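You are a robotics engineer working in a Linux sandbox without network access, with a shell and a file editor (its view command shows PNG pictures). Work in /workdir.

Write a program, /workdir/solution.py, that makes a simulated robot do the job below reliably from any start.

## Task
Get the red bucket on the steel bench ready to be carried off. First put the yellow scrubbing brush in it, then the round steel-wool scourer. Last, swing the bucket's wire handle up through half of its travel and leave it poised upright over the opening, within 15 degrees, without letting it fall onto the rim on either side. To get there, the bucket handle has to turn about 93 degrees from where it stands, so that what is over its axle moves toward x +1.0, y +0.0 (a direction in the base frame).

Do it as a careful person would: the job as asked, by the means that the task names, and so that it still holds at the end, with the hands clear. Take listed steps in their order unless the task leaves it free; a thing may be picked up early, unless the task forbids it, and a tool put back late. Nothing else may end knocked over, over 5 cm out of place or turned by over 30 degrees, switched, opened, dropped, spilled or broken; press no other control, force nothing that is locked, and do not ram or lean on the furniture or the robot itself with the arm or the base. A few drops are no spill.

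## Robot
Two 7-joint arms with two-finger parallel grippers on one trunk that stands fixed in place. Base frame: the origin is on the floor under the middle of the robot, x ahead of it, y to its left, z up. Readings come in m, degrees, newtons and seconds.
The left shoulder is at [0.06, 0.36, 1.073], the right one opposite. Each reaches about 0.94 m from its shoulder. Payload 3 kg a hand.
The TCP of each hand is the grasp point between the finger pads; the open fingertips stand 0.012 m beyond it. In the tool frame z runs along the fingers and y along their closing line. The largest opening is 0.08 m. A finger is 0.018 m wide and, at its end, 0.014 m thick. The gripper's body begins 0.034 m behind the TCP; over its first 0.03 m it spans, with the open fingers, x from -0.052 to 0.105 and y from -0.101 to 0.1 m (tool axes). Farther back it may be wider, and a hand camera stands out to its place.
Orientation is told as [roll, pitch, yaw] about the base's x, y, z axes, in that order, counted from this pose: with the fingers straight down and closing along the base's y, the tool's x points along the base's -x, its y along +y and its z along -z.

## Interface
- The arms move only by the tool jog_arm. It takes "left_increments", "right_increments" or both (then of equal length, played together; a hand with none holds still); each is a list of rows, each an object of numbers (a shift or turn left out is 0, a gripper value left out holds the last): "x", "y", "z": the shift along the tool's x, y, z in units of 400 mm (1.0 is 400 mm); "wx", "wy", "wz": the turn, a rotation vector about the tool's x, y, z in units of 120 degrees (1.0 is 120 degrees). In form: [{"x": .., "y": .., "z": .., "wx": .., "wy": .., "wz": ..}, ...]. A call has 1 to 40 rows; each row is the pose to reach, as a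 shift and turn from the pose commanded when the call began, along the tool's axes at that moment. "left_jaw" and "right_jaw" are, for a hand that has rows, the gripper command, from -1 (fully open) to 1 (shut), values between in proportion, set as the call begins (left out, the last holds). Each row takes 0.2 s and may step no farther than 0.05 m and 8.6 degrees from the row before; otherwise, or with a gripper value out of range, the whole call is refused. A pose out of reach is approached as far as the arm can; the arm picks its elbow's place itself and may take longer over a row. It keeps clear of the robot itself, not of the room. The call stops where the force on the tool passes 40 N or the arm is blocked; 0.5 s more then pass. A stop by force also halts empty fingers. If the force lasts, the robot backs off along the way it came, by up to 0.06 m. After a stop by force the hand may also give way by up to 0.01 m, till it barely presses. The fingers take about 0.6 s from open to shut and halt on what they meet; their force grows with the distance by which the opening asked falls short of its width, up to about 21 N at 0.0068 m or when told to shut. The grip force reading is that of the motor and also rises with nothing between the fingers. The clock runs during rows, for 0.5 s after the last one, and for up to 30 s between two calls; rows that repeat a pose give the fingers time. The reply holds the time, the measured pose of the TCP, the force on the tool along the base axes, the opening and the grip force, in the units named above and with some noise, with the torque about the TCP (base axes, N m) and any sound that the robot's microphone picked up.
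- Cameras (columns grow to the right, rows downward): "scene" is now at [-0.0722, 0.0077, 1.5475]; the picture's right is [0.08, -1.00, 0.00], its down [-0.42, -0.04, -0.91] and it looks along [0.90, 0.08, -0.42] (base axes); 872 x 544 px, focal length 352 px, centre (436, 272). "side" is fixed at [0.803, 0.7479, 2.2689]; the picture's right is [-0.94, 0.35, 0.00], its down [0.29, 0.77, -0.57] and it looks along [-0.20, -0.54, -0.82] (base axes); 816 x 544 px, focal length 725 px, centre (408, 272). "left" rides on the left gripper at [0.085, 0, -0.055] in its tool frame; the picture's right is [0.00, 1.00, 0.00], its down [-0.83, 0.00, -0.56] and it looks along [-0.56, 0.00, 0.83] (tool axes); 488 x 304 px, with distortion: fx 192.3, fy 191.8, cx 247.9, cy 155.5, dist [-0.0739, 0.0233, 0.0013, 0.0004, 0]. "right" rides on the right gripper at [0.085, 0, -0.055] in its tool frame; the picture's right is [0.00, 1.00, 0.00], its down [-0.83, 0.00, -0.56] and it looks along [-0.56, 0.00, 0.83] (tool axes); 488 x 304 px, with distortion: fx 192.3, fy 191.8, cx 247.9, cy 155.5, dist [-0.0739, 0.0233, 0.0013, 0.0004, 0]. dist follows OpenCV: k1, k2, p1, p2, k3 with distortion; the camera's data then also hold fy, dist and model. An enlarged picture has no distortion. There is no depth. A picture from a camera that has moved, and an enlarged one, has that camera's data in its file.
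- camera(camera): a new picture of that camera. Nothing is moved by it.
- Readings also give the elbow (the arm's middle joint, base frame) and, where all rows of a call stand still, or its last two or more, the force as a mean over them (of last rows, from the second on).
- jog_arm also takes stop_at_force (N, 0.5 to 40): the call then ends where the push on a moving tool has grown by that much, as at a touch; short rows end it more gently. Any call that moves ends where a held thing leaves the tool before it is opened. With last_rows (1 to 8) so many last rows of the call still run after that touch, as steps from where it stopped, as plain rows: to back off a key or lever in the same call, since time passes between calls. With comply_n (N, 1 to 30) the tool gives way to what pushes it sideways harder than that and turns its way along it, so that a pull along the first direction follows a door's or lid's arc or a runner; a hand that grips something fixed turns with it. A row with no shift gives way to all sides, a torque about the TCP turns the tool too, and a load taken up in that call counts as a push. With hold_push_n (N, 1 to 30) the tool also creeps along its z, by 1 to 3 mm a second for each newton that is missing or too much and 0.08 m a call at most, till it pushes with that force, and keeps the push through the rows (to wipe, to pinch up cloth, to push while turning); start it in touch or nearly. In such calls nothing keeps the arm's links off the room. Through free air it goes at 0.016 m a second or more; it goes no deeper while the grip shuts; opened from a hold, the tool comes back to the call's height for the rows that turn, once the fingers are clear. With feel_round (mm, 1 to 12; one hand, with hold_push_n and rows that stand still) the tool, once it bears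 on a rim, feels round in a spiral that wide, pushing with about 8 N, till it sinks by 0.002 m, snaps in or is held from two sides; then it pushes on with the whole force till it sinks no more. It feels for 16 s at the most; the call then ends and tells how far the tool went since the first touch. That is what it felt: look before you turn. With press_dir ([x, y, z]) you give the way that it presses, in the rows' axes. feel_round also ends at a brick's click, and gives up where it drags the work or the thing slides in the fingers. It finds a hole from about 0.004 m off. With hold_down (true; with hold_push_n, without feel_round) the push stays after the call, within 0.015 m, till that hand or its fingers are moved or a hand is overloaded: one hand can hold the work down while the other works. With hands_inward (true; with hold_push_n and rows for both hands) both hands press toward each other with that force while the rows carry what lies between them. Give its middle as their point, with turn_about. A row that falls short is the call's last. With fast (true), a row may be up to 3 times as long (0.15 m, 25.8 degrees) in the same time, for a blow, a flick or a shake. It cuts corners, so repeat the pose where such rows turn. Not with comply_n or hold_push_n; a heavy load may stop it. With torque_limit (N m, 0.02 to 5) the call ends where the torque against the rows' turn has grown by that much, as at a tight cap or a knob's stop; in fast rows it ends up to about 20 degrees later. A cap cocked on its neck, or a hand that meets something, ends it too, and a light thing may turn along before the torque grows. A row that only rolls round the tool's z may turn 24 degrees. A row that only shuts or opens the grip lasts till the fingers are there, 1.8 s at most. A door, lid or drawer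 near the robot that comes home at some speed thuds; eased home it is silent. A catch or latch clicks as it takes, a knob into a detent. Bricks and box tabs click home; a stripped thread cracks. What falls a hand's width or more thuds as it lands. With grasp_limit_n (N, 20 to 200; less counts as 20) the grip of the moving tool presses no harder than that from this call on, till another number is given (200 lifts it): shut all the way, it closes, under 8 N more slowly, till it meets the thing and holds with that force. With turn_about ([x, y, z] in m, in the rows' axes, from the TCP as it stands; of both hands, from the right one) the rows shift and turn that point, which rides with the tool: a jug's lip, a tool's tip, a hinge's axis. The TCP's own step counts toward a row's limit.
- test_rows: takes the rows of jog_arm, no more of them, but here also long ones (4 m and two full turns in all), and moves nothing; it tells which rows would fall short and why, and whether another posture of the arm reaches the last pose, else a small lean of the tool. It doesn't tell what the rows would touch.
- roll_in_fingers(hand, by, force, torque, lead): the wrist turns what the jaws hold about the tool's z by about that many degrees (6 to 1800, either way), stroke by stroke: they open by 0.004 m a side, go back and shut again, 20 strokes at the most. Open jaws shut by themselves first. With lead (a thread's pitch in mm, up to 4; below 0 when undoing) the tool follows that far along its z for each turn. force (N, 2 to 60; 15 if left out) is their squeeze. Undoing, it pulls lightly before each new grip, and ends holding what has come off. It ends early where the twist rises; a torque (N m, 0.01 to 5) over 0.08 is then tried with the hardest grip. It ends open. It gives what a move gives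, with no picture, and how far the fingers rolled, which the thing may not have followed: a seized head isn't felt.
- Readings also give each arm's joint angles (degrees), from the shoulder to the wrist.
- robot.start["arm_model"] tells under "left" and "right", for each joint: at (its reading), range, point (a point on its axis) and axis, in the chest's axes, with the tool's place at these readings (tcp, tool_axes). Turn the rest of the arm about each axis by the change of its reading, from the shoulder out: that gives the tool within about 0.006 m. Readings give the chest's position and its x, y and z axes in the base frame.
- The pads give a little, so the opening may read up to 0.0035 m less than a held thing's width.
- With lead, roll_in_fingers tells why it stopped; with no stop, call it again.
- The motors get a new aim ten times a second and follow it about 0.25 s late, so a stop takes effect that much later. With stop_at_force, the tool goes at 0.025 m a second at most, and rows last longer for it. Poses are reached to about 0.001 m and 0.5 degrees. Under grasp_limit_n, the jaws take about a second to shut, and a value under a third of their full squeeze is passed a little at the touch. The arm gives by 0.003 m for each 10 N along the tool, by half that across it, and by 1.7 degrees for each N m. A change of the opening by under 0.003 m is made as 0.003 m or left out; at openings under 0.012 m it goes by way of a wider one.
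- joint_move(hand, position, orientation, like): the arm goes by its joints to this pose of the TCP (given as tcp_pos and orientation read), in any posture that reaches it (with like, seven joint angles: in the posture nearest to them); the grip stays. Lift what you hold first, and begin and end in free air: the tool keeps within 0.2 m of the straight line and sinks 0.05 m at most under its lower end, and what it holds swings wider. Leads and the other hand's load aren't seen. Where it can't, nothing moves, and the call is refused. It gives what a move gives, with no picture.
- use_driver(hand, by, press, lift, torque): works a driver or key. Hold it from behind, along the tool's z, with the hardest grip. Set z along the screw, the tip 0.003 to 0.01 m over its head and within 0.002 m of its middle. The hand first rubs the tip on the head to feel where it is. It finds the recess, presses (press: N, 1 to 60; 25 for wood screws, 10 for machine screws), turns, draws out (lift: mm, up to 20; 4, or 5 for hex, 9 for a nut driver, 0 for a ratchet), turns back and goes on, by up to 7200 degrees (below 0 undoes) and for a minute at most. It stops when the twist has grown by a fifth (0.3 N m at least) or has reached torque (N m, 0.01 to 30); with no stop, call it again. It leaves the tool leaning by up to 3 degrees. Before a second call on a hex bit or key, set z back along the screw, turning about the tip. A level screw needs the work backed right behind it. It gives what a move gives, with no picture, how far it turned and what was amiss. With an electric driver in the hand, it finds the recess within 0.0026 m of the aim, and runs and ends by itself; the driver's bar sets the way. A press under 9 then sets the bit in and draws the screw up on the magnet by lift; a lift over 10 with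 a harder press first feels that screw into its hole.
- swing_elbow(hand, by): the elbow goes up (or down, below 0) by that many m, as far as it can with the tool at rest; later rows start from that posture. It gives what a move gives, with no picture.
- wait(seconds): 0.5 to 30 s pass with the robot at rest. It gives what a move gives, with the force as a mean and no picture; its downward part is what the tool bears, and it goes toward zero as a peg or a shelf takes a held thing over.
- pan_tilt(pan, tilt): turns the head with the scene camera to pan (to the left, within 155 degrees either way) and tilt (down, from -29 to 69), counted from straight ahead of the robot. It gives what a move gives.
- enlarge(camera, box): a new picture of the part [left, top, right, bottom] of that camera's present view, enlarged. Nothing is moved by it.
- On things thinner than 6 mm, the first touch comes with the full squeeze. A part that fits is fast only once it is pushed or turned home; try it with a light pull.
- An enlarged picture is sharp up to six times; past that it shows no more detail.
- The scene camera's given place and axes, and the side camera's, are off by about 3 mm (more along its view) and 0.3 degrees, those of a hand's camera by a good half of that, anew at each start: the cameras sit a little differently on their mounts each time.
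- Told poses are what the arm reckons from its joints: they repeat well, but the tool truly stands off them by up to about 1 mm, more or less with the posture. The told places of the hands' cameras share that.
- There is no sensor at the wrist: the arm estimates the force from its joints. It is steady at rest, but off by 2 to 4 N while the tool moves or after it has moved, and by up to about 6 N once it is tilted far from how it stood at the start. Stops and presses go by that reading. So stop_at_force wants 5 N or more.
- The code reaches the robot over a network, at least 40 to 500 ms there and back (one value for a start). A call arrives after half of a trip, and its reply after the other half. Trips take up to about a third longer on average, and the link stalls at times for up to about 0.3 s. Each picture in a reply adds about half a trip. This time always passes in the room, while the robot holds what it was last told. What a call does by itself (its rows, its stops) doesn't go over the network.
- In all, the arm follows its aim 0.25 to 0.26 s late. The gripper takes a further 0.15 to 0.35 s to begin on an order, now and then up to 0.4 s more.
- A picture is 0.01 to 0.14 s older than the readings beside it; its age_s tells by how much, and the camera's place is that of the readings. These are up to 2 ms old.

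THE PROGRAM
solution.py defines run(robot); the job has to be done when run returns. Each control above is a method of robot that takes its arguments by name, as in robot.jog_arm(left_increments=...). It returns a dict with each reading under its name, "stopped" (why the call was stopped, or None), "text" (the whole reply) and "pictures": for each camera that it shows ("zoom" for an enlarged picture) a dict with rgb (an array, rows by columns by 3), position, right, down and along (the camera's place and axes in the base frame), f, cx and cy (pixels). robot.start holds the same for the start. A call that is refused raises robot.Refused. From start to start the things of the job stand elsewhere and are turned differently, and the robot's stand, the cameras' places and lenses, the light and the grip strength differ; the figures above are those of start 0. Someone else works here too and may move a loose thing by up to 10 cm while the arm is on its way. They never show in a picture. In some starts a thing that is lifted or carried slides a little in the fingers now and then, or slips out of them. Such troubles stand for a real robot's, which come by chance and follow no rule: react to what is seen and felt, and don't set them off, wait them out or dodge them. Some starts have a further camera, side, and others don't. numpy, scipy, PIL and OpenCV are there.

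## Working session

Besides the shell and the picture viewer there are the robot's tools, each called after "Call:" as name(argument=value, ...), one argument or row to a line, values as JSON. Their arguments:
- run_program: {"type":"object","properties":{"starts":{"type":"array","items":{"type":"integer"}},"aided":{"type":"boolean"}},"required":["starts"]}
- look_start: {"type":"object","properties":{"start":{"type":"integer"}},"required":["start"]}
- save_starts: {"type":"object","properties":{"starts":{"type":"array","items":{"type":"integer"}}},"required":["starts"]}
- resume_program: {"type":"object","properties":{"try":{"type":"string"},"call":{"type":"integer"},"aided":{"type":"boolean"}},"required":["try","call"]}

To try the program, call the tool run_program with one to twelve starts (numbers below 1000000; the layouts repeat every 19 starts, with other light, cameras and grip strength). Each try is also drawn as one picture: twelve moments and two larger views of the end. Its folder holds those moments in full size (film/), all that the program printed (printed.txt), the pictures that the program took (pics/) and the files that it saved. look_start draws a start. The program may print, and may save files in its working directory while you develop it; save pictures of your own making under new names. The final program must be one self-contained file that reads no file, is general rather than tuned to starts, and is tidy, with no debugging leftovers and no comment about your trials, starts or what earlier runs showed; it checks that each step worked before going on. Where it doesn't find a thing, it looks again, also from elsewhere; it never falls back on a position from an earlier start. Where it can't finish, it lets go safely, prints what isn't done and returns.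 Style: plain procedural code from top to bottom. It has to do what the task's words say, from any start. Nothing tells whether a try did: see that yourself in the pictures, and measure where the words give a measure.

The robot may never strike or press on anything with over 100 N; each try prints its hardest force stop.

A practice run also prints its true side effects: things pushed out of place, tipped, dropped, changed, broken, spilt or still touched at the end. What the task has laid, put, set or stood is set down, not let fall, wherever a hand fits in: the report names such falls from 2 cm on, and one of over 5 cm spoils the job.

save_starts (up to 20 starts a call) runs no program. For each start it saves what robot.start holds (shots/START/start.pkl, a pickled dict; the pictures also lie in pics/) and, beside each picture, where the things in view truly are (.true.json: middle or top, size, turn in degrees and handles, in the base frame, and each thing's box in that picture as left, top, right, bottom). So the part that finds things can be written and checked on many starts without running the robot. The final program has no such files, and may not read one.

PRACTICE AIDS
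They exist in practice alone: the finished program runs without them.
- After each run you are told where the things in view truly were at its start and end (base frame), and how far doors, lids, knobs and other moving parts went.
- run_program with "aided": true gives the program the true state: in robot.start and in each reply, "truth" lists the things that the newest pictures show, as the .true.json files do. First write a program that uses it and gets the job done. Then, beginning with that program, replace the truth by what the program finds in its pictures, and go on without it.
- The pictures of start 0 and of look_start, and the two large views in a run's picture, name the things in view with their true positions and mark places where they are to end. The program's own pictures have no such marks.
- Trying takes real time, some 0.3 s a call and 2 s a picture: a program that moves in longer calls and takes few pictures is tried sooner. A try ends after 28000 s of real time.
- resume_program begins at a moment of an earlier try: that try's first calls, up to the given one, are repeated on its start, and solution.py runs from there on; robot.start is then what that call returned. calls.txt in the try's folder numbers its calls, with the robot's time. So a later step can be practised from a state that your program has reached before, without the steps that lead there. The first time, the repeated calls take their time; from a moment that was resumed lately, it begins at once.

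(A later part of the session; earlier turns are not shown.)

```bash
cd /workdir; cat dev/p2_plan.py dev/p3_move.py
```

```text
# ---------------------------------------------------------------- planning

def bail_direction(bucket, angle):
    """From the pivot toward the grip; the angle counts from upright toward the handle's resting side."""
    angle = np.asarray(angle, float)[..., None]
    return np.sin(angle) * level(bucket["facing"]) + np.cos(angle) * UP


def grip_point(bucket, angle):
    return bucket["foot"] + PIVOT_HEIGHT * UP + BAIL_RADIUS * bail_direction(bucket, angle)


def gaps(centres, radii, bucket, with_bail):
    """The distance of each ball from the bench top, and from the bucket."""
    offset = centres - bucket["foot"]
    out, z = np.hypot(offset[..., 0], offset[..., 1]), offset[..., 2]
    wall_z = np.clip(z, 0, RIM_HEIGHT - 0.007)
    wall = np.hypot(out - 0.102 - 0.108 * wall_z, z - wall_z) - 0.002
    lip = np.hypot(out - RIM_RADIUS + 0.005, z - RIM_HEIGHT + 0.006) - 0.007
    nearest = np.minimum(wall, lip)
    if with_bail:
        offset = offset - PIVOT_HEIGHT * UP
        across = offset @ bail_direction(bucket, bucket["bail"] + np.pi / 2)
        within = np.sqrt(np.maximum((offset ** 2).sum(-1) - across ** 2, 0))
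        nearest = np.minimum(nearest, np.hypot(within - BAIL_RADIUS, across) - GRIP_RADIUS)
    return z - radii, nearest - radii


def faults(arm, q, tool_balls, bucket, margin, with_bail=True):
    """By how much each posture comes too near the bucket, the bench or a joint's end.

    The fingers, which have to go close to things, get less margin than the rest.
    """
    centres, radii = arm_balls(arm, q, tool_balls)
    bench, pail = gaps(centres, radii, bucket, with_bail)
    links = len(radii) - len(tool_balls)
    margins = np.full(len(radii), margin)
    margins[-FINGER_BALLS:] = 0.004
    room = np.minimum(q - arm["limits"][:, 0], arm["limits"][:, 1] - q).min(1)
    return (np.maximum(margins - pail, 0).max(1)
            + np.maximum(0.7 * margins - bench, 0).max(1)
            + np.maximum(0.8 * CLUTTER_HEIGHT - bench[:, :links].min(1), 0)
            + 0.05 * np.maximum(np.radians(6) - room, 0)
            + 0.05 * np.maximum(np.radians(40) - q[:, 3], 0))


def follow(arm, positions, axes, q, order):
    """Postures along tracks (track, pose, ...) walked in this order from q, and the worst misses."""
    postures, worst = np.zeros(positions.shape[:2] + (7,)), 0
    for k in order:
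        q, miss = solve(arm, positions[:, k], axes[:, k], q, 2)
        postures[:, k], worst = q, np.maximum(worst, miss)
    return postures, np.maximum(worst - 0.001, 0)


def search(price, low, high):
    """The values between low and high with the lowest price, found by differential evolution."""
    random = np.random.default_rng(0)
    values = random.uniform(low, high, (1200, len(low)))
    values = values[np.argsort(price(values))[:60]]
    prices = price(values)
    for _ in range(120):
        leaders = values[random.choice(np.argsort(prices)[:12], len(values))]
        step = leaders - values + random.permutation(values) - random.permutation(values)
        step *= random.uniform(0.3, 0.9, (len(values), 1)) * (random.random(values.shape) < 0.9)
        varied = np.clip(values + step, low, high)
        new_prices = price(varied)
        better = new_prices < prices
        values[better], prices[better] = varied[better], new_prices[better]
    return values[[np.argmin(prices)]]


def best_track(job, hand, shape, low, high, tool_balls, margin, with_bail=True):
    """The cheapest clear track of a family.

    shape(values) gives the positions, axes and price of one track for each row of values.
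    The elbow's swivel is searched along with them.
    """
    arm, now = job["arms"][hand], posture_of(job, hand)

    def judge(values):
        positions, axes, price = shape(values[:, :-1])
        count, length = positions.shape[:2]
        q = postures_for(arm, positions[:, -1], axes[:, -1], values[:, -1])
        q, miss = follow(arm, positions, axes, q, range(length - 1, -1, -1))
        fault = faults(arm, q.reshape(-1, 7), tool_balls, job["bucket"], margin, with_bail).reshape(count, length)
        fault = fault.max(1) + miss + 0.2 * fault.mean(1)
        wrist_turn = np.abs(q[:, 0] - now)[:, [4, 6]].sum(1)
        return price + 0.02 * values[:, -1] ** 2 + 0.003 * wrist_turn + 20 * fault, fault, positions, axes, q

    best = search(lambda values: judge(values)[0], low + [-0.6], high + [0.6])
    track = dict(zip(("price", "fault", "positions", "axes", "q"), (x[0] for x in judge(best))))
    return dict(track, hand=hand)


def from_shoulder(job, hand, point):
    return point - job["arms"][hand]["point"][0]


def heading_to(job, hand, point):
    x, y, _ = from_shoulder(job, hand, point)
    return np.arctan2(y, x)


def hang_of(balls, axes):
    """How far the lowest of these tool balls hangs below the TCP, for each attitude."""
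    return (balls[:, 3] - axes[..., 2, :] @ balls[:, :3].T).max(-1)


def out_of_sight(positions, axes, targets, bucket):
    """How badly the hand's camera, at each of these poses, would fail to show its target."""
    camera = positions + axes @ CAMERA_PLACE
    right, down, along = (unit(targets - camera)[:, None] @ axes @ CAMERA_AXES.T)[:, 0].T
    sight_line = np.linspace(camera, targets, 24)[:-3]
    return (np.maximum(np.abs(np.arctan2(down, along) + 0.15) - 0.25, 0) + np.maximum(np.abs(right) - 0.5, 0)
            + 10 * np.maximum(0.025 - gaps(sight_line, 0, bucket, False)[1].min(0), 0))


def plan_look(job, hand, target):
    """A pose from which the hand's camera looks down on a target."""
    bucket, heading, tool_balls = job["bucket"], heading_to(job, hand, target), hand_balls(JAW_SPAN)

    def shape(values):
        yaw, ahead, aside, along, across, height = values.T
        axes = attitude(heading, ahead, aside, yaw)
        camera = target + along[:, None] * level(heading) + across[:, None] * level(heading + np.pi / 2)
        camera[:, 2] = bucket["foot"][2] + height
        positions = camera - axes @ CAMERA_PLACE
        lowest = positions[:, 2] - bucket["foot"][2] - hang_of(tool_balls, axes)
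        price = (out_of_sight(positions, axes, target, bucket) + np.hypot(along, across) + 0.1 * height
                 + 5 * np.maximum(RIM_HEIGHT + 0.06 - lowest, 0))
        return positions[:, None], axes[:, None], price

    low, high = [-np.pi, -0.5, -0.5, -0.2, -0.15, 0.42], [np.pi, 0.9, 0.5, 0.03, 0.15, 0.62]
    return best_track(job, hand, shape, low, high, tool_balls, 0.03)


def plan_grasp(job, hand, grasp, blocked):
    """A track from above the bucket's height down to a grasp; its last three poses run straight.

    Attitudes in which the hand was blocked before are avoided.
    """
    bucket, heading = job["bucket"], heading_to(job, hand, grasp["point"])
    tool_balls = hand_balls(grasp["opening"])
    upper = np.r_[np.linspace(1, 0, 7), 0, 0]
    straight = np.r_[np.ones(7), 0.5, 0]
    aside_price = 2.0 if grasp["bar"] is None else 0.25

    def shape(values):
        yaw, ahead, aside, slant, slide, top_along, top_across, top_ahead, top_aside = values.T[..., None]
        if grasp["bar"] is not None:
            yaw = grasp["bar"] + np.pi * (yaw < 0)
        final = attitude(yaw, ahead, aside)[:, 0]
        lean = attitude(heading, top_ahead * upper, top_aside * upper) @ attitude(heading, 0, 0).T
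        axes = lean @ final[:, None]
        point = grasp["point"] + slide * level(yaw[:, 0])
        near = point + STANDOFF * unit((1 - slant) * UP - slant * final[:, :, 2])
        load, sizes = (grasp["balls"][:, :3] - point[:, None]) @ final, grasp["balls"][:, 3]
        load_hang = (sizes - (load @ axes[:, 0, 2, :, None])[..., 0]).max(1)
        top = point + top_along * level(heading) + top_across * level(heading + np.pi / 2)
        top[:, 2] = bucket["foot"][2] + RIM_HEIGHT + 0.03 + np.maximum(hang_of(tool_balls, axes[:, 0]), load_hang)
        positions = (point[:, None] + straight[:, None] * (near - point)[:, None]
                     + upper[:, None] * (top - near)[:, None])
        price = (0.1 * ahead ** 2 + aside_price * aside ** 2 + 0.003 * (1 - slant) + 5 * np.abs(slide)
                 + 0.02 * (top_ahead ** 2 + top_aside ** 2) + 0.5 * (top_along ** 2 + top_across ** 2))[:, 0]
        body_height = point[:, 2] - bucket["foot"][2] - hang_of(tool_balls[:-FINGER_BALLS], final)
        price += 0.5 * np.maximum(CLUTTER_HEIGHT - body_height, 0)
        price += 0.3 * out_of_sight(top, axes[:, 0], point, bucket)
        for other in blocked:
            price += 0.3 * np.maximum(0.9 - Rot.from_matrix(other.T @ final).magnitude(), 0)
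        carried = load[:, None] @ axes.transpose(0, 1, 3, 2) + positions[:, :, None]
        load_gap = gaps(carried, sizes, bucket, True)[1].min(2)
        return positions, axes, price + 10 * np.maximum(0.015 - load_gap[:, :-3], 0).max(1)

    low = [-np.pi, -0.8, -0.55, 0, -0.007, -0.22, -0.15, -0.3, -0.4]
    high = [np.pi, 0.8, 0.55, 1, 0.007, 0.05, 0.15, 0.6, 0.4]
    return best_track(job, hand, shape, low, high, tool_balls, 0.013)


def plan_lowering(job, hand, load):
    """A track from over the rim to as deep in the bucket as the arm and its load have room.

    It ends beside the ridge of what already lies there, so that the load is not left balanced on it.
    """
    bucket = job["bucket"]
    heading = heading_to(job, hand, bucket["foot"])
    tool_balls = np.vstack([load, hand_balls(0.06)])
    part = np.linspace(0, 1, 10)

    def shape(values):
        along, across, height, ahead, aside, yaw, top_along, top_across, top_ahead, bend = values.T[..., None]
        eased = part + bend * part * (1 - part)
        axes = attitude(heading, top_ahead + (ahead - top_ahead) * eased, aside, yaw)
        top = RIM_HEIGHT + 0.03 + hang_of(tool_balls, axes[:, :1])
        positions = (bucket["foot"] + (top + (height - top) * part)[..., None] * UP
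                     + (top_along + (along - top_along) * part)[..., None] * level(heading)
                     + (top_across + (across - top_across) * part)[..., None] * level(heading + np.pi / 2))
        ends = load[:, :3] @ axes[:, -1].transpose(0, 2, 1) + positions[:, -1:] - bucket["foot"]
        outside = np.maximum(np.hypot(ends[..., 0], ends[..., 1]) + load[:, 3] - 0.1, 0).max(1)
        middle = ends.mean(1)
        beside = np.linalg.norm(middle[:, None, :2] - job["ridge"][:, :2], axis=2).min(1, initial=0.025)
        price = middle[:, 2] + 2 * outside + 3 * (0.025 - beside)
        price += 0.02 * (ahead ** 2 + aside ** 2 + top_ahead ** 2)[:, 0]
        return positions, axes, price

    low = [-0.08, -0.06, 0.03, -0.3, -0.45, -np.pi, -0.14, -0.05, -0.1, -0.8]
    high = [0.06, 0.06, 0.3, 0.8, 0.45, np.pi, 0.03, 0.05, 1.1, 0.8]
    return best_track(job, hand, shape, low, high, tool_balls, 0.012)


def plan_swing(job, hand):
    """A track that brings a finger under the grip and carries the grip up to upright on its pad.

    Its first three poses come up to the grip, its last two draw the fingers off it.
    """
    bucket = job["bucket"]
    part = np.r_[0, 0, np.linspace(0, 1, 13), 1, 1]
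    angle = bucket["bail"] * (1 - part)
    back = np.r_[0.11, 0.05, np.interp(np.abs(angle[2:-2]), np.radians([45, 65]), [0, 0.003]), 0.002, 0.05]
    slack = SWING_OPENING / 2 - GRIP_RADIUS - np.r_[0.006, 0.006, 0.006, np.zeros(12), 0.015, 0.025]
    travel = bail_direction(bucket, angle - np.sign(bucket["bail"]) * np.pi / 2)

    def shape(values):
        flip, first, last, first_skew, last_skew = values.T[..., None]
        side = np.where(flip < 0, -1, 1)
        off_radial = first + (last - first) * part ** 2
        skew = first_skew + (last_skew - first_skew) * part
        axes = attitude(bucket["facing"] + side * np.pi / 2, skew, side * (angle + off_radial))
        lifting = axes[..., 1] * np.sign((axes[..., 1] * travel).sum(-1, keepdims=True))
        positions = grip_point(bucket, angle) - back[:, None] * axes[..., 2] + slack[:, None] * lifting
        price = 0.2 * (first + 0.45) ** 2 + 0.05 * last ** 2 + 0.1 * first_skew ** 2 + 0.03 * last_skew ** 2
        return positions, axes, price[:, 0]

    low, high = [-1, -0.7, 0.0, -0.3, -0.45], [1, 0.8, 0.85, 0.3, 0.45]
    return best_track(job, hand, shape, low, high, hand_balls(SWING_OPENING), 0.012, with_bail=False)


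# ---------------------------------------------------------------- moving

def open_jaws(job, hand, opening):
    jaw = 1 - 2 * opening / JAW_SPAN
    job["reading"] = job["robot"].jog_arm(**{hand + "_increments": [{}] * 5, hand + "_jaw": jaw})


def shut_jaws(job, hand):
    """Shut the jaws, with the arm giving way where that would press a thing onto the bench."""
    job["reading"] = job["robot"].jog_arm(**{hand + "_increments": [{}] * 6, hand + "_jaw": 1.0}, comply_n=15)


def glide(job, hand, positions, axes, step=0.025, guard=None):
    """Move the tool through these poses, stopping at a push of guard newtons. Tells whether it got to the last."""
    poses = []
    here, facing = pose_of(job, hand)
    for position, attitude_there in zip(positions, axes):
        spin = Rot.from_matrix(facing.T @ attitude_there).as_rotvec()
        count = int(max(np.linalg.norm(position - here), 0.2 * np.linalg.norm(spin)) / step) + 1
        for part in np.arange(1, count + 1) / count:
            poses.append((here + part * (position - here), facing @ Rot.from_rotvec(part * spin).as_matrix()))
        here, facing = position, attitude_there
    options = {"stop_at_force": guard} if guard else {}
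    for first in range(0, len(poses), 40):
        here, facing = pose_of(job, hand)
        rows = []
        for position, attitude_there in poses[first:first + 40]:
            shift = (position - here) @ facing / 0.4
            spin = Rot.from_matrix(facing.T @ attitude_there).as_rotvec(degrees=True) / 120
            rows.append(dict(zip(("x", "y", "z", "wx", "wy", "wz"), np.r_[shift, spin].tolist())))
        job["reading"] = job["robot"].jog_arm(**{hand + "_increments": rows}, **options)
        if job["reading"]["stopped"]:
            break
    return np.linalg.norm(pose_of(job, hand)[0] - positions[-1]) < 0.007


def hop(job, hand, q, splits=3):
    """Move by the joints, in shorter moves where a long one is refused. Tells whether the arm got there."""
    position, axes = (x[0] for x in tool_pose(job["arms"][hand], q[None]))
    with warnings.catch_warnings():
        warnings.simplefilter("ignore")
        angles = Rot.from_matrix(axes @ FINGERS_DOWN).as_euler("xyz", degrees=True)
    try:
        job["reading"] = job["robot"].joint_move(hand=hand, position=position.tolist(),
                                                 orientation=angles.tolist(), like=np.degrees(q).tolist())
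    except job["robot"].Refused:
        half_way = (posture_of(job, hand) + q) / 2
        return splits > 0 and hop(job, hand, half_way, splits - 1) and hop(job, hand, q, splits - 1)
    return not job["reading"]["stopped"] and np.linalg.norm(pose_of(job, hand)[0] - position) < 0.015


def travel(job, hand, goal, load=NO_BALLS):
    """Go to a posture through free air, by way of a higher one where the direct way is too low."""
    arm, start, bucket = job["arms"][hand], posture_of(job, hand), job["bucket"]
    tool_balls = np.vstack([load, hand_balls(JAW_SPAN)])
    part = np.linspace(0, 1, 12)[:, None]

    def price(bends):
        via = ((start + goal) / 2 + bends)[:, None]
        q = np.concatenate([start + part * (via - start), via + part * (goal - via)], 1)
        centres, radii = arm_balls(arm, q.reshape(-1, 7), tool_balls)
        bench, pail = (gap.reshape(q.shape[:2] + (-1,)) for gap in gaps(centres, radii, bucket, True))
        lowest, nearest = bench[..., -len(tool_balls):].min(2), pail.min(2)
        too_low = np.minimum(lowest[:, [0, -1]].min(1) - 0.01, TRAVEL_HEIGHT) - lowest.min(1)
        too_near = np.minimum(nearest[:, [0, -1]].min(1) - 0.002, 0.03) - nearest.min(1)
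        beyond = np.maximum(arm["limits"][:, 0] + 0.05 - via, via - arm["limits"][:, 1] + 0.05).max((1, 2))
        return np.linalg.norm(bends, axis=1) + 100 * np.maximum([too_low, too_near, beyond], 0).sum(0)

    if np.abs(goal - start).max() < 0.05:
        return True
    bend = np.zeros((1, 7))
    if bucket is not None and price(bend)[0] > 0:
        bend = search(price, [-0.5] * 7, [0.5] * 7)
    via = (start + goal) / 2 + bend[0]
    if bend.any() or np.abs(goal - start).max() > 1.5:
        return hop(job, hand, via) and hop(job, hand, goal)
    return hop(job, hand, goal)


def retreat(job, track):
    """Go back along a track to its first pose, from wherever on it the hand is."""
    nearest = np.argmin(np.linalg.norm(track["positions"] - pose_of(job, track["hand"])[0], axis=1))
    back = np.arange(max(nearest - 1, 0), -1, -1)
    glide(job, track["hand"], track["positions"][back], track["axes"][back])


def park(job, hands=HANDS):
    for hand in hands:
        travel(job, hand, PARKED)


def other_than(hand):
    return "right" if hand == "left" else "left"
```

```bash
cd /workdir; cat dev/p4_see.py; sed -n 1,110p dev/p5_find.py
```

```text
# ---------------------------------------------------------------- pictures

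def prepared(picture, cast=None):
    """The picture with its camera's matrices, and its colours freed of the camera's cast."""
    rgb = cv2.GaussianBlur(picture["rgb"].astype(np.float32), (0, 0), 0.7) + 1
    if cast is None:
        pixels = rgb[::3, ::3].reshape(-1, 3)
        grey = pixels[(pixels.min(1) > 0.8 * pixels.max(1)) & (pixels.max(1) > 60) & (pixels.max(1) < 235)]
        cast = np.median(grey / grey.mean(1, keepdims=True), 0) if len(grey) > 0.1 * len(pixels) else 1
    lens = np.array([[picture["f"], 0, picture["cx"] - 0.5],
                     [0, picture.get("fy") or picture["f"], picture["cy"] - 0.5], [0, 0, 1]])
    dist = picture.get("dist")
    return {"rgb": rgb / cast, "cast": cast, "unused": np.zeros(rgb.shape[:2], bool), "lens": lens,
            "dist": np.zeros(5) if dist is None else np.array(dist, float),
            "position": np.array(picture["position"], float),
            "axes": np.array([picture["right"], picture["down"], picture["along"]], float)}


def pixels_of(view, points):
    """Where points show in the picture; those far out of view are put outside it."""
    local = (points - view["position"]) @ view["axes"].T
    x, y = (local[..., k] / np.maximum(local[..., 2], 1e-3) for k in (0, 1))
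    k1, k2, p1, p2, k3 = view["dist"]
    square = np.minimum(x * x + y * y, 4.0)
    radial = 1 + square * (k1 + square * (k2 + square * k3))
    x, y = (x * radial + 2 * p1 * x * y + p2 * (square + 2 * x * x),
            y * radial + p1 * (square + 2 * y * y) + 2 * p2 * x * y)
    return np.clip(np.stack([x, y], -1) * np.diag(view["lens"])[:2] + view["lens"][:2, 2], -5000, 5000)


def rays_of(view, pixels):
    flat = cv2.undistortPoints(np.array(pixels, float).reshape(-1, 1, 2), view["lens"], view["dist"])[:, 0]
    return unit(np.c_[flat, np.ones(len(flat))] @ view["axes"])


def middle_ray(view, blob):
    return rays_of(view, np.argwhere(blob).mean(0)[::-1])[0]


def values_at(view, images, points):
    """Each image's values where these points show; nan outside the picture and on the robot's own fingers."""
    column, row = np.moveaxis(pixels_of(view, points), -1, 0)
    return [map_coordinates(np.where(view["unused"], np.nan, image), [row, column], order=1, cval=np.nan)
            for image in images]


def red_mask(view):
    red, green, blue = np.moveaxis(view["rgb"], -1, 0)
    return ((green + blue < 1.15 * red) & (np.abs(green - blue) < 0.17 * (red - np.minimum(green, blue)) + 2)
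            & (red > 25))


def yellow_mask(view):
    red, green, blue = np.moveaxis(view["rgb"], -1, 0)
    return (green - blue > 0.24 * green + 3) & (green - blue > 0.42 * (red - blue)) & (green < 1.06 * red)


def blobs_of(mask, least):
    """The mask's larger patches, the largest first."""
    mask = cv2.morphologyEx(mask.astype(np.uint8), cv2.MORPH_OPEN, np.ones((3, 3), np.uint8))
    joined = cv2.dilate(mask, np.ones((5, 5), np.uint8))
    count, labels = cv2.connectedComponents(joined)
    areas = np.bincount(labels[mask > 0], minlength=count)
    return [(labels == k) & (mask > 0) for k in np.argsort(-areas)[:6] if areas[k] >= least]


def outline_of(view, blob, bulging=False):
    """Rays along a patch's edges, but for those at the picture's border and at the fingers.

    Of a bulging body, edges deep within its hull are left out too: they belong to what is in front of it.
    """
    blob = cv2.morphologyEx(blob.astype(np.uint8), cv2.MORPH_CLOSE, np.ones((3, 3), np.uint8))
    unused = np.pad(view["unused"][3:-3, 3:-3], 3, constant_values=True)
    if bulging:
        hull = cv2.fillConvexPoly(np.zeros_like(blob), cv2.convexHull(cv2.findNonZero(blob)), 1)
        unused |= cv2.distanceTransform(hull, cv2.DIST_L2, 3) > 6
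    doubled = cv2.resize(blob, None, fx=2, fy=2, interpolation=cv2.INTER_NEAREST)
    pixels = np.vstack(cv2.findContours(doubled, cv2.RETR_LIST, cv2.CHAIN_APPROX_NONE)[0])[:, 0]
    pixels = pixels[~unused[pixels[:, 1] // 2, pixels[:, 0] // 2]]
    return rays_of(view, pixels[::len(pixels) // 200 + 1] / 2 - 0.25) if len(pixels) > 20 else np.zeros((0, 3))


def outline_misses(view, rays, parts):
    """By how far each ray passes outside (+) or through (-) a body made of convex parts."""
    misses = []
    for points in parts:
        offset = points - view["position"]
        along = unit(offset.mean(0))
        across = unit(np.cross(along, (0.3, 0.9, 0.1)))
        flat = offset @ np.c_[across, np.cross(along, across)] / np.maximum(offset @ along, 1e-3)[:, None]
        corners = offset[cv2.convexHull(flat.astype(np.float32), returnPoints=False)[:, 0]]
        normals = unit(np.cross(corners, np.roll(corners, -1, 0)) + 1e-15)
        normals *= -np.sign(normals @ along)[:, None]
        misses.append((rays @ normals.T * np.linalg.norm(corners, axis=1)).max(1))
    return np.min(misses, 0)


def fit_outlines(sights, misses_of, first, hold, scales):
    """The values at which a body's outline runs along the seen ones, given as (view, rays), and the misfit.

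    hold tells how strongly each value is kept at its first guess. Rays that miss by far have no say;
    the misfit, from 0 to 1, is about their share.
    """
    def residuals(change, scale):
        miss = np.concatenate([misses_of(view, rays, first + change) for view, rays in sights]) / scale
        return np.r_[miss / np.sqrt(1 + miss ** 2), hold * change]

    change = np.zeros(len(first))
    for scale in scales:
        fit = least_squares(residuals, change, args=(scale,), x_scale=scale, max_nfev=12, ftol=1e-3)
        change = fit.x
    return first + change, np.mean(fit.fun[:-len(first)] ** 2)


def drawn(view, parts):
    """The pixels that a body made of convex parts covers."""
    mask = np.zeros(view["rgb"].shape[:2], np.uint8)
    for points in parts:
        cv2.fillConvexPoly(mask, cv2.convexHull(np.rint(pixels_of(view, points)).astype(np.int32)), 1)
    return mask > 0


def ring(radius, height, count=48):
    return radius * level(np.arange(count) * 2 * np.pi / count) + height * UP


def globe(radii):
    """Points on an ellipsoid with these half axes."""
    rises = np.radians([-70, -35, 0, 35, 70])
    return np.array(radii) * np.vstack([ring(np.cos(rise), np.sin(rise), 12) for rise in rises])


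def grid_round(middle, radius, step):
    """Level spots, a step apart, that fill a circle."""
    x, y = (v.ravel() for v in np.meshgrid(*[np.arange(-radius, radius + step / 2, step)] * 2))
    return middle + np.c_[x, y, np.zeros(x.size)][np.hypot(x, y) <= radius]


# ---------------------------------------------------------------- recognising the things

def bucket_parts(foot):
    lip = np.vstack([ring(RIM_RADIUS + 0.001, RIM_HEIGHT - 0.01), ring(RIM_RADIUS - 0.001, RIM_HEIGHT - 0.001)])
    wall = np.vstack([ring(0.101, 0.002), ring(0.128, RIM_HEIGHT - 0.015)])
    return [foot + lip, foot + wall]


def bucket_misses(view, rays, foot):
    return outline_misses(view, rays, bucket_parts(foot))


def spot_bucket(view):
    """The foot of the bucket from a picture that shows all of it, or None."""
    fits = []
    for blob in blobs_of(red_mask(view), 800)[:3]:
        rays = outline_of(view, blob, bulging=True)
        if len(rays) > 50:
            distance = view["lens"][0, 0] * np.sqrt(0.085 / blob.sum())
            first = view["position"] + distance * middle_ray(view, blob) - 0.55 * RIM_HEIGHT * UP
            fits.append(fit_outlines([(view, rays)], bucket_misses, first, 0, (0.05, 0.015, 0.004)))
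    foot, misfit = min(fits, key=lambda fit: fit[1], default=(None, 1))
    return foot if misfit < 0.35 else None


def fit_bucket(views, near, height_free=False):
    """The foot of the bucket, about where it was, from pictures that may show it only in part, or None."""
    sights = []
    for view in views:
        expected = drawn(view, bucket_parts(near))
        blobs = [blob for blob in blobs_of(red_mask(view), 800) if expected[blob].mean() > 0.3]
        rays = outline_of(view, np.any(blobs, 0), bulging=True) if blobs else []
        if len(rays) > 50:
            sights.append((view, rays))
    if not sights:
        return None
    hold, scales = np.array([1, 1, 1 if height_free else 1e4]), (0.015, 0.004 * len(sights) ** 0.7)
    fits = [fit_outlines(sights, bucket_misses, first, hold, scales)
            for first in np.vstack([near, near + ring(0.03, 0, 5), near + ring(0.08, 0, 9)])]
    foot, misfit = min(fits, key=lambda fit: fit[1] + 0.15 * (np.linalg.norm(fit[0] - near) > 0.015))
    return foot if misfit < 0.55 else None


def grip_scores(view, foot, facings, bails):
    """How much a white bar shows at the place of the handle's grip, for each facing and angle."""
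    middle = grip_point({"foot": foot, "facing": facings}, bails)
    axis = level(facings + np.pi / 2)
    along = middle + np.multiply.outer([-0.056, -0.037, -0.02, 0, 0.02, 0.037, 0.056], axis)
    sideways = GRIP_RADIUS * unit(np.cross(axis, along - view["position"]))
    points = along + np.multiply.outer([-1.6, -0.6, 0.6, 1.6], sideways)
    white = values_at(view, [np.log(view["rgb"].min(2) + 20)], points)[0]
    steps = np.vstack([white[1, 1:-1] - white[0, 1:-1], white[2, 1:-1] - white[3, 1:-1],
                       white[1:3, 1] - white[1:3, 0], white[1:3, -2] - white[1:3, -1]])
    return np.nan_to_num(np.tanh(steps / 0.2)).mean(0)


def fit_handle(view, foot, facings, bails):
    """The handle's facing and angle, among those given, that the picture bears out, or None."""
    facings, bails = (x.ravel() for x in np.meshgrid(facings, bails))
    scores = grip_scores(view, foot, facings, bails)
    best = np.argmax(scores)
    near = (np.abs(facings - facings[best]) < 0.15) & (np.abs(bails - bails[best]) < 0.15)
    facing, bail = np.average([facings, bails], 1, np.exp((scores - scores[best]) / 0.03) * near)
    return {"facing": facing, "bail": bail} if scores[best] > 0.6 else None


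def axes_of(thing):
    return turn(UP, thing["yaw"]) @ turn((1, 0, 0), thing["roll"])


def brush_shape():
    """The convex parts of the brush's yellow body and of its bristles, round its middle; its nose is toward x."""
    edge = ((-0.079, 0.014), (-0.071, 0.022), (0.036, 0.03), (0.06, 0.023), (0.08, 0.003))
    arch = ((-0.0644, -0.002), (-0.0634, 0.0206), (-0.053, 0.034), (0.035, 0.034), (0.0486, 0.018), (0.0506, -0.002))
    outline = [(x, side * y) for x, y in edge for side in (-1, 1)]
    plate = np.array([(x, y, z) for x, y in outline for z in (PLATE_UNDERSIDE, -0.006)])
    bristles = np.array([(0.87 * x, 0.8 * y, z) for x, y in outline for z in (-0.042, PLATE_UNDERSIDE)])
    knots = [(x, 0, z) + globe((0.0114, 0.0134, 0.0105)) for x, z in arch]
    return [plate] + [np.vstack(ends) for ends in zip(knots, knots[1:])], [bristles]


BRUSH_SHAPE = brush_shape()


def brush_parts(brush):
    axes = axes_of(brush)
    return [[points @ axes.T + brush["middle"] for points in parts] for parts in BRUSH_SHAPE]


def fit_brush(view, blob, rays, guess, scales):
    """The brush's pose, from a guess on, in which its outline best runs along the rays of a yellow patch."""
    def brush_at(values):
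        return {"middle": values[:3], "yaw": values[3] / 0.08, "roll": guess["roll"]}

    def body_and_cover(brush):
        body, bristles = brush_parts(brush)
        from_below = (view["position"] - brush["middle"]) @ axes_of(brush)[:, 2] < PLATE_UNDERSIDE
        return body, bristles if from_below else []

    def misses_of(view, rays, values):
        body, cover = body_and_cover(brush_at(values))
        misses = outline_misses(view, rays, body)
        return np.maximum(misses, -outline_misses(view, rays, cover)) if cover else misses

    first, hold = np.r_[guess["middle"], 0.08 * guess["yaw"]], np.array([0, 0, 1e3, 0])
    values, misfit = fit_outlines([(view, rays)], misses_of, first, hold, scales)
    body, cover = body_and_cover(brush_at(values))
    shown, blob = drawn(view, body) & ~drawn(view, cover) & ~view["unused"], blob & ~view["unused"]
    overlap = (shown & blob).sum() / max((shown | blob).sum(), 1)
    return dict(brush_at(values), match=overlap - 0.5 * misfit - 0.03 * abs(guess["roll"]))
```

```bash
cd /workdir; cat dev/z_log.py; cat dev/lib.py; ls runs | tail -40; cat runs/020_start63/calls.txt | tail -40; tail -60 runs/020_start63/out.txt
```

```text
# ======== development wrapper (not part of the final program)
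import pickle, time as _time, traceback
_LOG = []; _OUT = []; _JOB = {}; _DEPTH = [0]; _TRUTH = {}
def _fmt(x):
    if isinstance(x, dict):
        if 'rgb' in x: return '<view %s>' % x.get('id')
        if 'robot' in x: return ''
        return '{' + ', '.join('%s %s' % (k, _fmt(v)) for k, v in x.items() if k not in ('positions', 'axes', 'q', 'load', 'balls')) + '}'
    if isinstance(x, np.ndarray): return str(np.round(x, 4).tolist()) if x.size <= 7 else '<%s>' % (x.shape,)
    if isinstance(x, (list, tuple)): return '(' + ', '.join(_fmt(v) for v in x) + ')'
    if isinstance(x, (float, np.floating)): return '%.4f' % x
    return str(x)
def _say(*a): _OUT.append('  ' * _DEPTH[0] + ' '.join(str(x) for x in a))
def _wrap(name, head=False):
    f = globals()[name]
    def g(*a, **k):
        if head: _say(name + '...', *[_fmt(x) for x in a if isinstance(x, str)]); _DEPTH[0] += 1
        try: r = f(*a, **k)
        finally:
            if head: _DEPTH[0] -= 1
        if name in ('look', 'look_closer'):
            r['id'] = len(_LOG) - 1
        else: _say(name, *([] if head else [_fmt(x) for x in a if not (isinstance(x, dict) and 'foot' in x)]), '->', _fmt(r))
        return r
    globals()[name] = g
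for _n in ('look', 'look_closer', 'recognise', 'fit_bucket', 'spot_bucket', 'fit_handle', 'plan_grasp', 'plan_lowering', 'plan_swing', 'plan_look'): _wrap(_n)
for _n in ('stow', 'pick_up', 'approach', 'lower_into_bucket', 'find_from_afar', 'find_from_above', 'is_in_bucket', 'raise_handle', 'check_handle', 'survey_bucket', 'put_back'): _wrap(_n, True)
class _Robot:
    def __init__(s, robot): s.r = robot; s.start = robot.start; s.Refused = robot.Refused; s.last = robot.start; s.n = 0
    def __getattr__(s, name):
        def call(**k):
            s.n += 1
            try: r = getattr(s.r, name)(**k)
            except s.Refused as e:
                _say('!! REFUSED', name, e); raise
            if r.get('truth'):
                for t in r['truth']:
                    if t['name'] not in ('scrubbing brush', 'steel scourer', 'bucket', 'bucket handle'): continue
                    o = _TRUTH.get(t['name'])
                    if not o or any(o.get(q) != t.get(q) for q in ('centre', 'tilt', 'now')): _say('   TRUTH', t['name'], t['centre'], t.get('yaw'), t.get('tilt'), t.get('now', ''))
                    _TRUTH[t['name']] = t
            if name in ('camera', 'enlarge'):
                cam = k['camera']; pic = r['pictures'][cam if name == 'camera' else 'zoom']
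                _LOG.append(('%d %s' % (len(_LOG), name), cam, pic, dict(_TRUTH), {a: b for a, b in s.last.items() if a not in ('pictures', 'truth', 'arm_model')}))
            else:
                s.last = r; hand = k.get('hand') or ('left' if 'left_increments' in k else 'right')
                rows = k.get(hand + '_increments')
                heard = [l for l in r['text'].split('\n') if l.startswith('heard')]
                if hand + '_tcp_pos' in r: _say('#%d t%.0f' % (s.n, r['time_s']), name, hand, len(rows) if rows else '', r[hand + '_tcp_pos'], 'F', r[hand + '_ft_force'], 'w', r[hand + '_width'], ('!! ' + str(r['stopped'])) if r['stopped'] else '', heard or '')
            return r
        return call
_run = run
def run(robot):
    t0 = _time.time()
    try: _run(_Robot(robot))
    except Exception:
        _say(traceback.format_exc()); raise
    finally:
        _say('real time', _time.time() - t0)
        open('out.txt', 'w').write('\n'.join(_OUT) + '\n'); pickle.dump(_LOG, open('log.pkl', 'wb'))

import sys,pickle,json,time,glob,re
from PIL import Image, ImageDraw
for f in ('p1_head','p2_plan','p3_move','p4_see','p5_find','p6_job'):
    try: src=open(f'/workdir/dev/{f}.py').read()
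    except FileNotFoundError: continue
    exec(compile(src,f,'exec'))
np.set_printoptions(precision=4,suppress=True,linewidth=200)
def logs(pat,dirs=None):
    for d in dirs or sorted(glob.glob('/workdir/runs/*/log.pkl')):
        d=d.replace('/log.pkl','')
        for e in pickle.load(open(d+'/log.pkl','rb')):
            if re.search(pat,e[0]+' '+e[1]): yield (d.split('/')[-1]+' '+e[0]+' '+e[1],e[2],e[3],e[4])
def shots(cams=('scene',)):
    for d in sorted(glob.glob('/workdir/shots/*'),key=lambda d:int(d.split('/')[-1])):
        s=pickle.load(open(d+'/start.pkl','rb')); T={}
        for f in glob.glob(d+'/pics/*.true.json'): T.update({t['name']:t for t in json.load(open(f))['things']})
        for c in cams: yield (d.split('/')[-1]+' '+c,s['pictures'][c],T,s)
def sheet(items,out,cols=5,w=380):
    h=int(w*0.624); W=Image.new('RGB',(cols*w,h*((len(items)+cols-1)//cols)))
    for k,(n,a) in enumerate(items):
        im=Image.fromarray(np.clip(a,0,255).astype(np.uint8)).resize((w,h),Image.LANCZOS); ImageDraw.Draw(im).text((3,3),n,fill=(0,255,0)); W.paste(im,((k%cols)*w,(k//cols)*h))
    W.save(out)
def edge(im,mask,col):
    cs,_=cv2.findContours(mask.astype(np.uint8),cv2.RETR_LIST,cv2.CHAIN_APPROX_NONE); cv2.drawContours(im,cs,-1,col,1)

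def own_mask(view,balls):
    m=np.zeros(view['rgb'].shape[:2],np.uint8)
    d=(balls[:,:3]-view['position'])@view['axes'][2]
    balls=balls[d>balls[:,3]+0.01]
    S=unit(np.vstack([ring(np.cos(e),np.sin(e),8) for e in np.radians([-45,0,45])]+[[UP,-UP]]))
    return drawn(view,[b[:3]+b[3]*S for b in balls])
def prep(n,p,r):
    v=prepared(p); cam=n.split()[-1]
    v['unused']=np.zeros(v['rgb'].shape[:2],bool)
    if cam in('left','right'):
        job={'reading':r}; pos,ax=pose_of(job,cam)
        b=hand_balls(r[cam+'_width'])[-6:].copy(); b[:,3]+=0.003
        v['unused']=own_mask(v,placed(b,pos,ax))
    return v
016_start31
016_start33
016_start40
016_start43
016_start44
016_start45
016_start46
016_start47
017_start50
017_start51
017_start52
017_start53
017_start54
017_start55
017_start56
017_start57
017_start58
017_start59
017_start60
017_start61
018_start44
018_start50
018_start52
018_start54
018_start58
018_start60
019_start62
019_start63
019_start64
019_start65
019_start66
019_start67
019_start68
019_start69
019_start70
019_start71
019_start72
019_start73
020_start63
020_start65
48 120.0 s jog_arm
49 124.0 s jog_arm
50 134.2 s joint_move
51 135.7 s joint_move
52 135.8 s camera
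53 143.9 s jog_arm
54 144.0 s camera
55 146.6 s jog_arm
56 149.0 s jog_arm
57 150.6 s jog_arm
58 153.0 s joint_move
59 153.1 s camera
60 153.6 s enlarge
61 159.3 s camera
62 172.1 s jog_arm
63 178.8 s joint_move
64 181.2 s joint_move
65 181.3 s camera
66 181.8 s camera
67 196.6 s jog_arm
68 198.6 s jog_arm
69 201.2 s wait
70 201.3 s camera
71 204.4 s joint_move
72 204.5 s camera
73 204.7 s enlarge
74 205.2 s camera
75 218.7 s jog_arm
76 225.9 s joint_move
77 228.8 s joint_move
78 228.9 s camera
79 229.3 s camera
80 243.5 s jog_arm
81 244.9 s jog_arm
82 247.0 s jog_arm
83 249.6 s wait
84 249.6 s camera
85 252.8 s joint_move
86 252.9 s camera
87 253.1 s enlarge
    fit_bucket (<view 26>) [0.8025, 0.1022, 0.8578] -> [0.7997, 0.1015, 0.8579]
    recognise the brush (<view 27>) [0.8006, 0.1017, 0.8618] 0.0900 0.3800 -> {middle [0.8204, 0.1118, 0.9047], yaw 3.6023, roll 0.0000, match 0.5631}
    recognise the brush (<view 27>) [0.8006, 0.1017, 0.8978] 0.0900 0.3800 -> {middle [0.824, 0.1143, 0.9393], yaw 3.6157, roll 0.0000, match 0.4727}
    recognise the brush (<view 27>) [0.8006, 0.1017, 0.9428] 0.0900 0.3800 -> None
    recognise the scourer (<view 27>) [0.8006, 0.1017, 0.8618] 0.0900 0.3800 -> {middle [0.8126, 0.1784, 0.8793], yaw 0.0000, roll 0.0000, match 0.6487}
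    recognise the scourer (<view 27>) [0.8006, 0.1017, 0.8978] 0.0900 0.3800 -> {middle [0.8119, 0.1701, 0.9153], yaw 0.0000, roll 0.0000, match 0.6082}
    recognise the scourer (<view 27>) [0.8006, 0.1017, 0.9428] 0.0900 0.3800 -> {middle [0.8118, 0.1634, 0.9603], yaw 0.0000, roll 0.0000, match 0.4990}
  is_in_bucket -> True
stow -> True
raise_handle...
  fit_bucket (<view 28>) [0.8002, 0.1015, 0.8578] -> [0.8001, 0.1018, 0.8578]
  plan_swing  left -> {price 0.0211, fault 0.0000, hand left}
  plan_swing  right -> {price 0.0426, fault 0.0000, hand right}
  #63 t172 jog_arm left 5 [0.7425, 0.1178, 1.1979] F [-0.1, -1.1, 1.7] w 0.0697  
  #64 t179 joint_move left  [0.6777, -0.0698, 1.2092] F [1.8, 0.3, 0.1] w 0.0697  
  #65 t181 joint_move left  [0.5609, 0.1021, 1.1573] F [4.3, -2.3, -0.1] w 0.0697  
  fit_bucket (<view 29>) [0.8002, 0.1015, 0.8578] -> [0.8013, 0.1018, 0.8578]
  fit_bucket (<view 30>) [0.8006, 0.1017, 0.8578] -> [0.7951, 0.1088, 0.8578]
  fit_handle <view 30> [0.7969, 0.1064, 0.8578] <(40,)> <(60,)> -> {facing 3.1586, bail 1.6330}
     TRUTH scrubbing brush [0.827, 0.109, 0.901] -153.0 0 
     TRUTH bucket [0.811, 0.1, 0.987] -90.0 0 
     TRUTH steel scourer [0.819, 0.172, 0.892] 155.0 64 
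     TRUTH bucket handle [0.678, 0.1, 1.093] None None 93.0
  #68 t197 jog_arm left 38 [0.8201, 0.1077, 1.2587] F [-0.7, -1.0, 0.3] w 0.0697  
  #69 t199 jog_arm left 7 [0.7762, 0.1185, 1.2924] F [0.4, -1.3, 0.7] w 0.0697  
  #70 t201 wait right  [0.462, -0.5061, 1.3535] F [0.9, 0.9, -0.6] w 0.0797  
  check_handle... left
    fit_bucket (<view 31>) [0.7969, 0.1064, 0.8578] -> [0.8055, 0.1075, 0.8578]
    fit_handle <view 31> [0.8026, 0.1072, 0.8578] <(40,)> <(193,)> -> {facing 3.1565, bail 1.6597}
    #72 t204 joint_move left  [0.4614, 0.5066, 1.3538] F [-0.6, -0.9, -0.1] w 0.0697  
    fit_bucket (<view 33>) [0.8026, 0.1072, 0.8578] -> [0.8029, 0.1014, 0.8597]
    fit_handle <view 33> [0.8029, 0.1014, 0.8597] <(29,)> <(29,)> -> {facing 3.1415, bail 1.6197}
  check_handle -> True
  fit_bucket (<view 34>) [0.8002, 0.1015, 0.8578] -> [0.8065, 0.1023, 0.8578]
  plan_swing  left -> {price 0.0151, fault 0.0000, hand left}
  plan_swing  right -> {price 0.0831, fault 0.0017, hand right}
  #76 t219 jog_arm left 5 [0.4617, 0.5064, 1.3539] F [-0.4, -1.2, 0.2] w 0.0697  
  #77 t226 joint_move left  [0.7001, 0.582, 1.2014] F [2.0, -0.2, 0.1] w 0.0697  
  #78 t229 joint_move left  [0.56, 0.1009, 1.1458] F [2.8, 0.6, 2.0] w 0.0697  
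  fit_bucket (<view 35>) [0.8002, 0.1015, 0.8578] -> [0.8064, 0.1021, 0.8578]
  fit_bucket (<view 36>) [0.8026, 0.1072, 0.8578] -> [0.8003, 0.1091, 0.8578]
  fit_handle <view 36> [0.8011, 0.1085, 0.8578] <(40,)> <(60,)> -> {facing 3.1522, bail 1.6270}
     TRUTH scrubbing brush [0.833, 0.109, 0.901] -153.0 0 
     TRUTH bucket [0.817, 0.1, 0.987] -90.0 0 
     TRUTH steel scourer [0.825, 0.172, 0.892] 155.0 64 
     TRUTH bucket handle [0.788, 0.1, 1.23] None None 12.9
  #81 t244 jog_arm left 40 [0.8033, 0.1086, 1.2581] F [0.0, -1.0, 2.6] w 0.0697  
     TRUTH bucket handle [0.805, 0.1, 1.232] None None 5.3
  #82 t245 jog_arm left 3 [0.8231, 0.1085, 1.2583] F [0.2, -0.9, 2.2] w 0.0697  
  #83 t247 jog_arm left 7 [0.7804, 0.1203, 1.2929] F [1.9, -1.5, 1.1] w 0.0697  
  #84 t250 wait right  [0.462, -0.5062, 1.3535] F [2.1, 0.1, 1.4] w 0.0797  
  check_handle... left
    fit_bucket (<view 37>) [0.8011, 0.1085, 0.8578] -> [0.8105, 0.1074, 0.8578]
    fit_handle <view 37> [0.8073, 0.1077, 0.8578] <(40,)> <(193,)> -> {facing 3.1480, bail 0.0587}
    #86 t253 joint_move left  [0.4622, 0.5064, 1.3541] F [0.8, 0.4, 0.6] w 0.0697  
    fit_bucket (<view 39>) [0.8073, 0.1077, 0.8578] -> [0.8091, 0.1012, 0.8598]
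    fit_handle <view 39> [0.8091, 0.1012, 0.8598] <(29,)> <(29,)> -> {facing 3.1465, bail 0.0937}
  check_handle -> True
raise_handle -> True
real time 324.624386548996
```

```bash
cd /workdir; cat dev/z_shift.py; ls runs/020_start63 runs/019_start63; ls shots | tr '\n' ' '
```

```text
# ---- staged wrong belief (dev only): as if the bucket had been moved after planning
_DONE = set()
def _shift(job, key, k):
    if key in _DONE: return
    _DONE.add(key); a = (abs(job['robot'].start['left_tcp_pos'][0] * 1e4) + 2.1 * k) % 6.283
    d = 0.08 * level(np.array(a)); b = job['bucket']; _say('>>>> BELIEF SHIFTED', d.round(3))
    b.update(foot=b['foot'] + d, in_scene=b['in_scene'] + d)
_pl, _ps = plan_lowering, plan_swing
def plan_lowering(job, hand, load):
    _shift(job, len(load), len(load)); return _pl(job, hand, load)
def plan_swing(job, hand):
    _shift(job, 'swing', 1); return _ps(job, hand)
runs/019_start63:
calls.txt
film
film.png
pics
printed.txt
solution.py

runs/020_start63:
calls.txt
film
film.png
log.pkl
out.txt
pics
printed.txt
solution.py
0 1 10 11 12 13 14 15 16 17 18 2 3 4 5 6 7 8 9 
```

```bash
cd /workdir; cat dev/pv.py; python dev/pv.py viz/a.png 2 700 020_start63:30,31,36,37
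```

```text
# pv.py out cols w run:id run:id ...  -> sheet of logged views
exec(open('/workdir/dev/lib.py').read())
out,cols,w=sys.argv[1],int(sys.argv[2]),int(sys.argv[3]); it=[]; C={}
for a in sys.argv[4:]:
    run_,ids=a.split(':')
    L=C.setdefault(run_,pickle.load(open('/workdir/runs/%s/log.pkl'%run_,'rb')))
    for i in ids.split(','): e=L[int(i)]; it.append((run_+' '+e[0]+' '+e[1],e[2]['rgb']))
sheet(it,out,cols,w)
```

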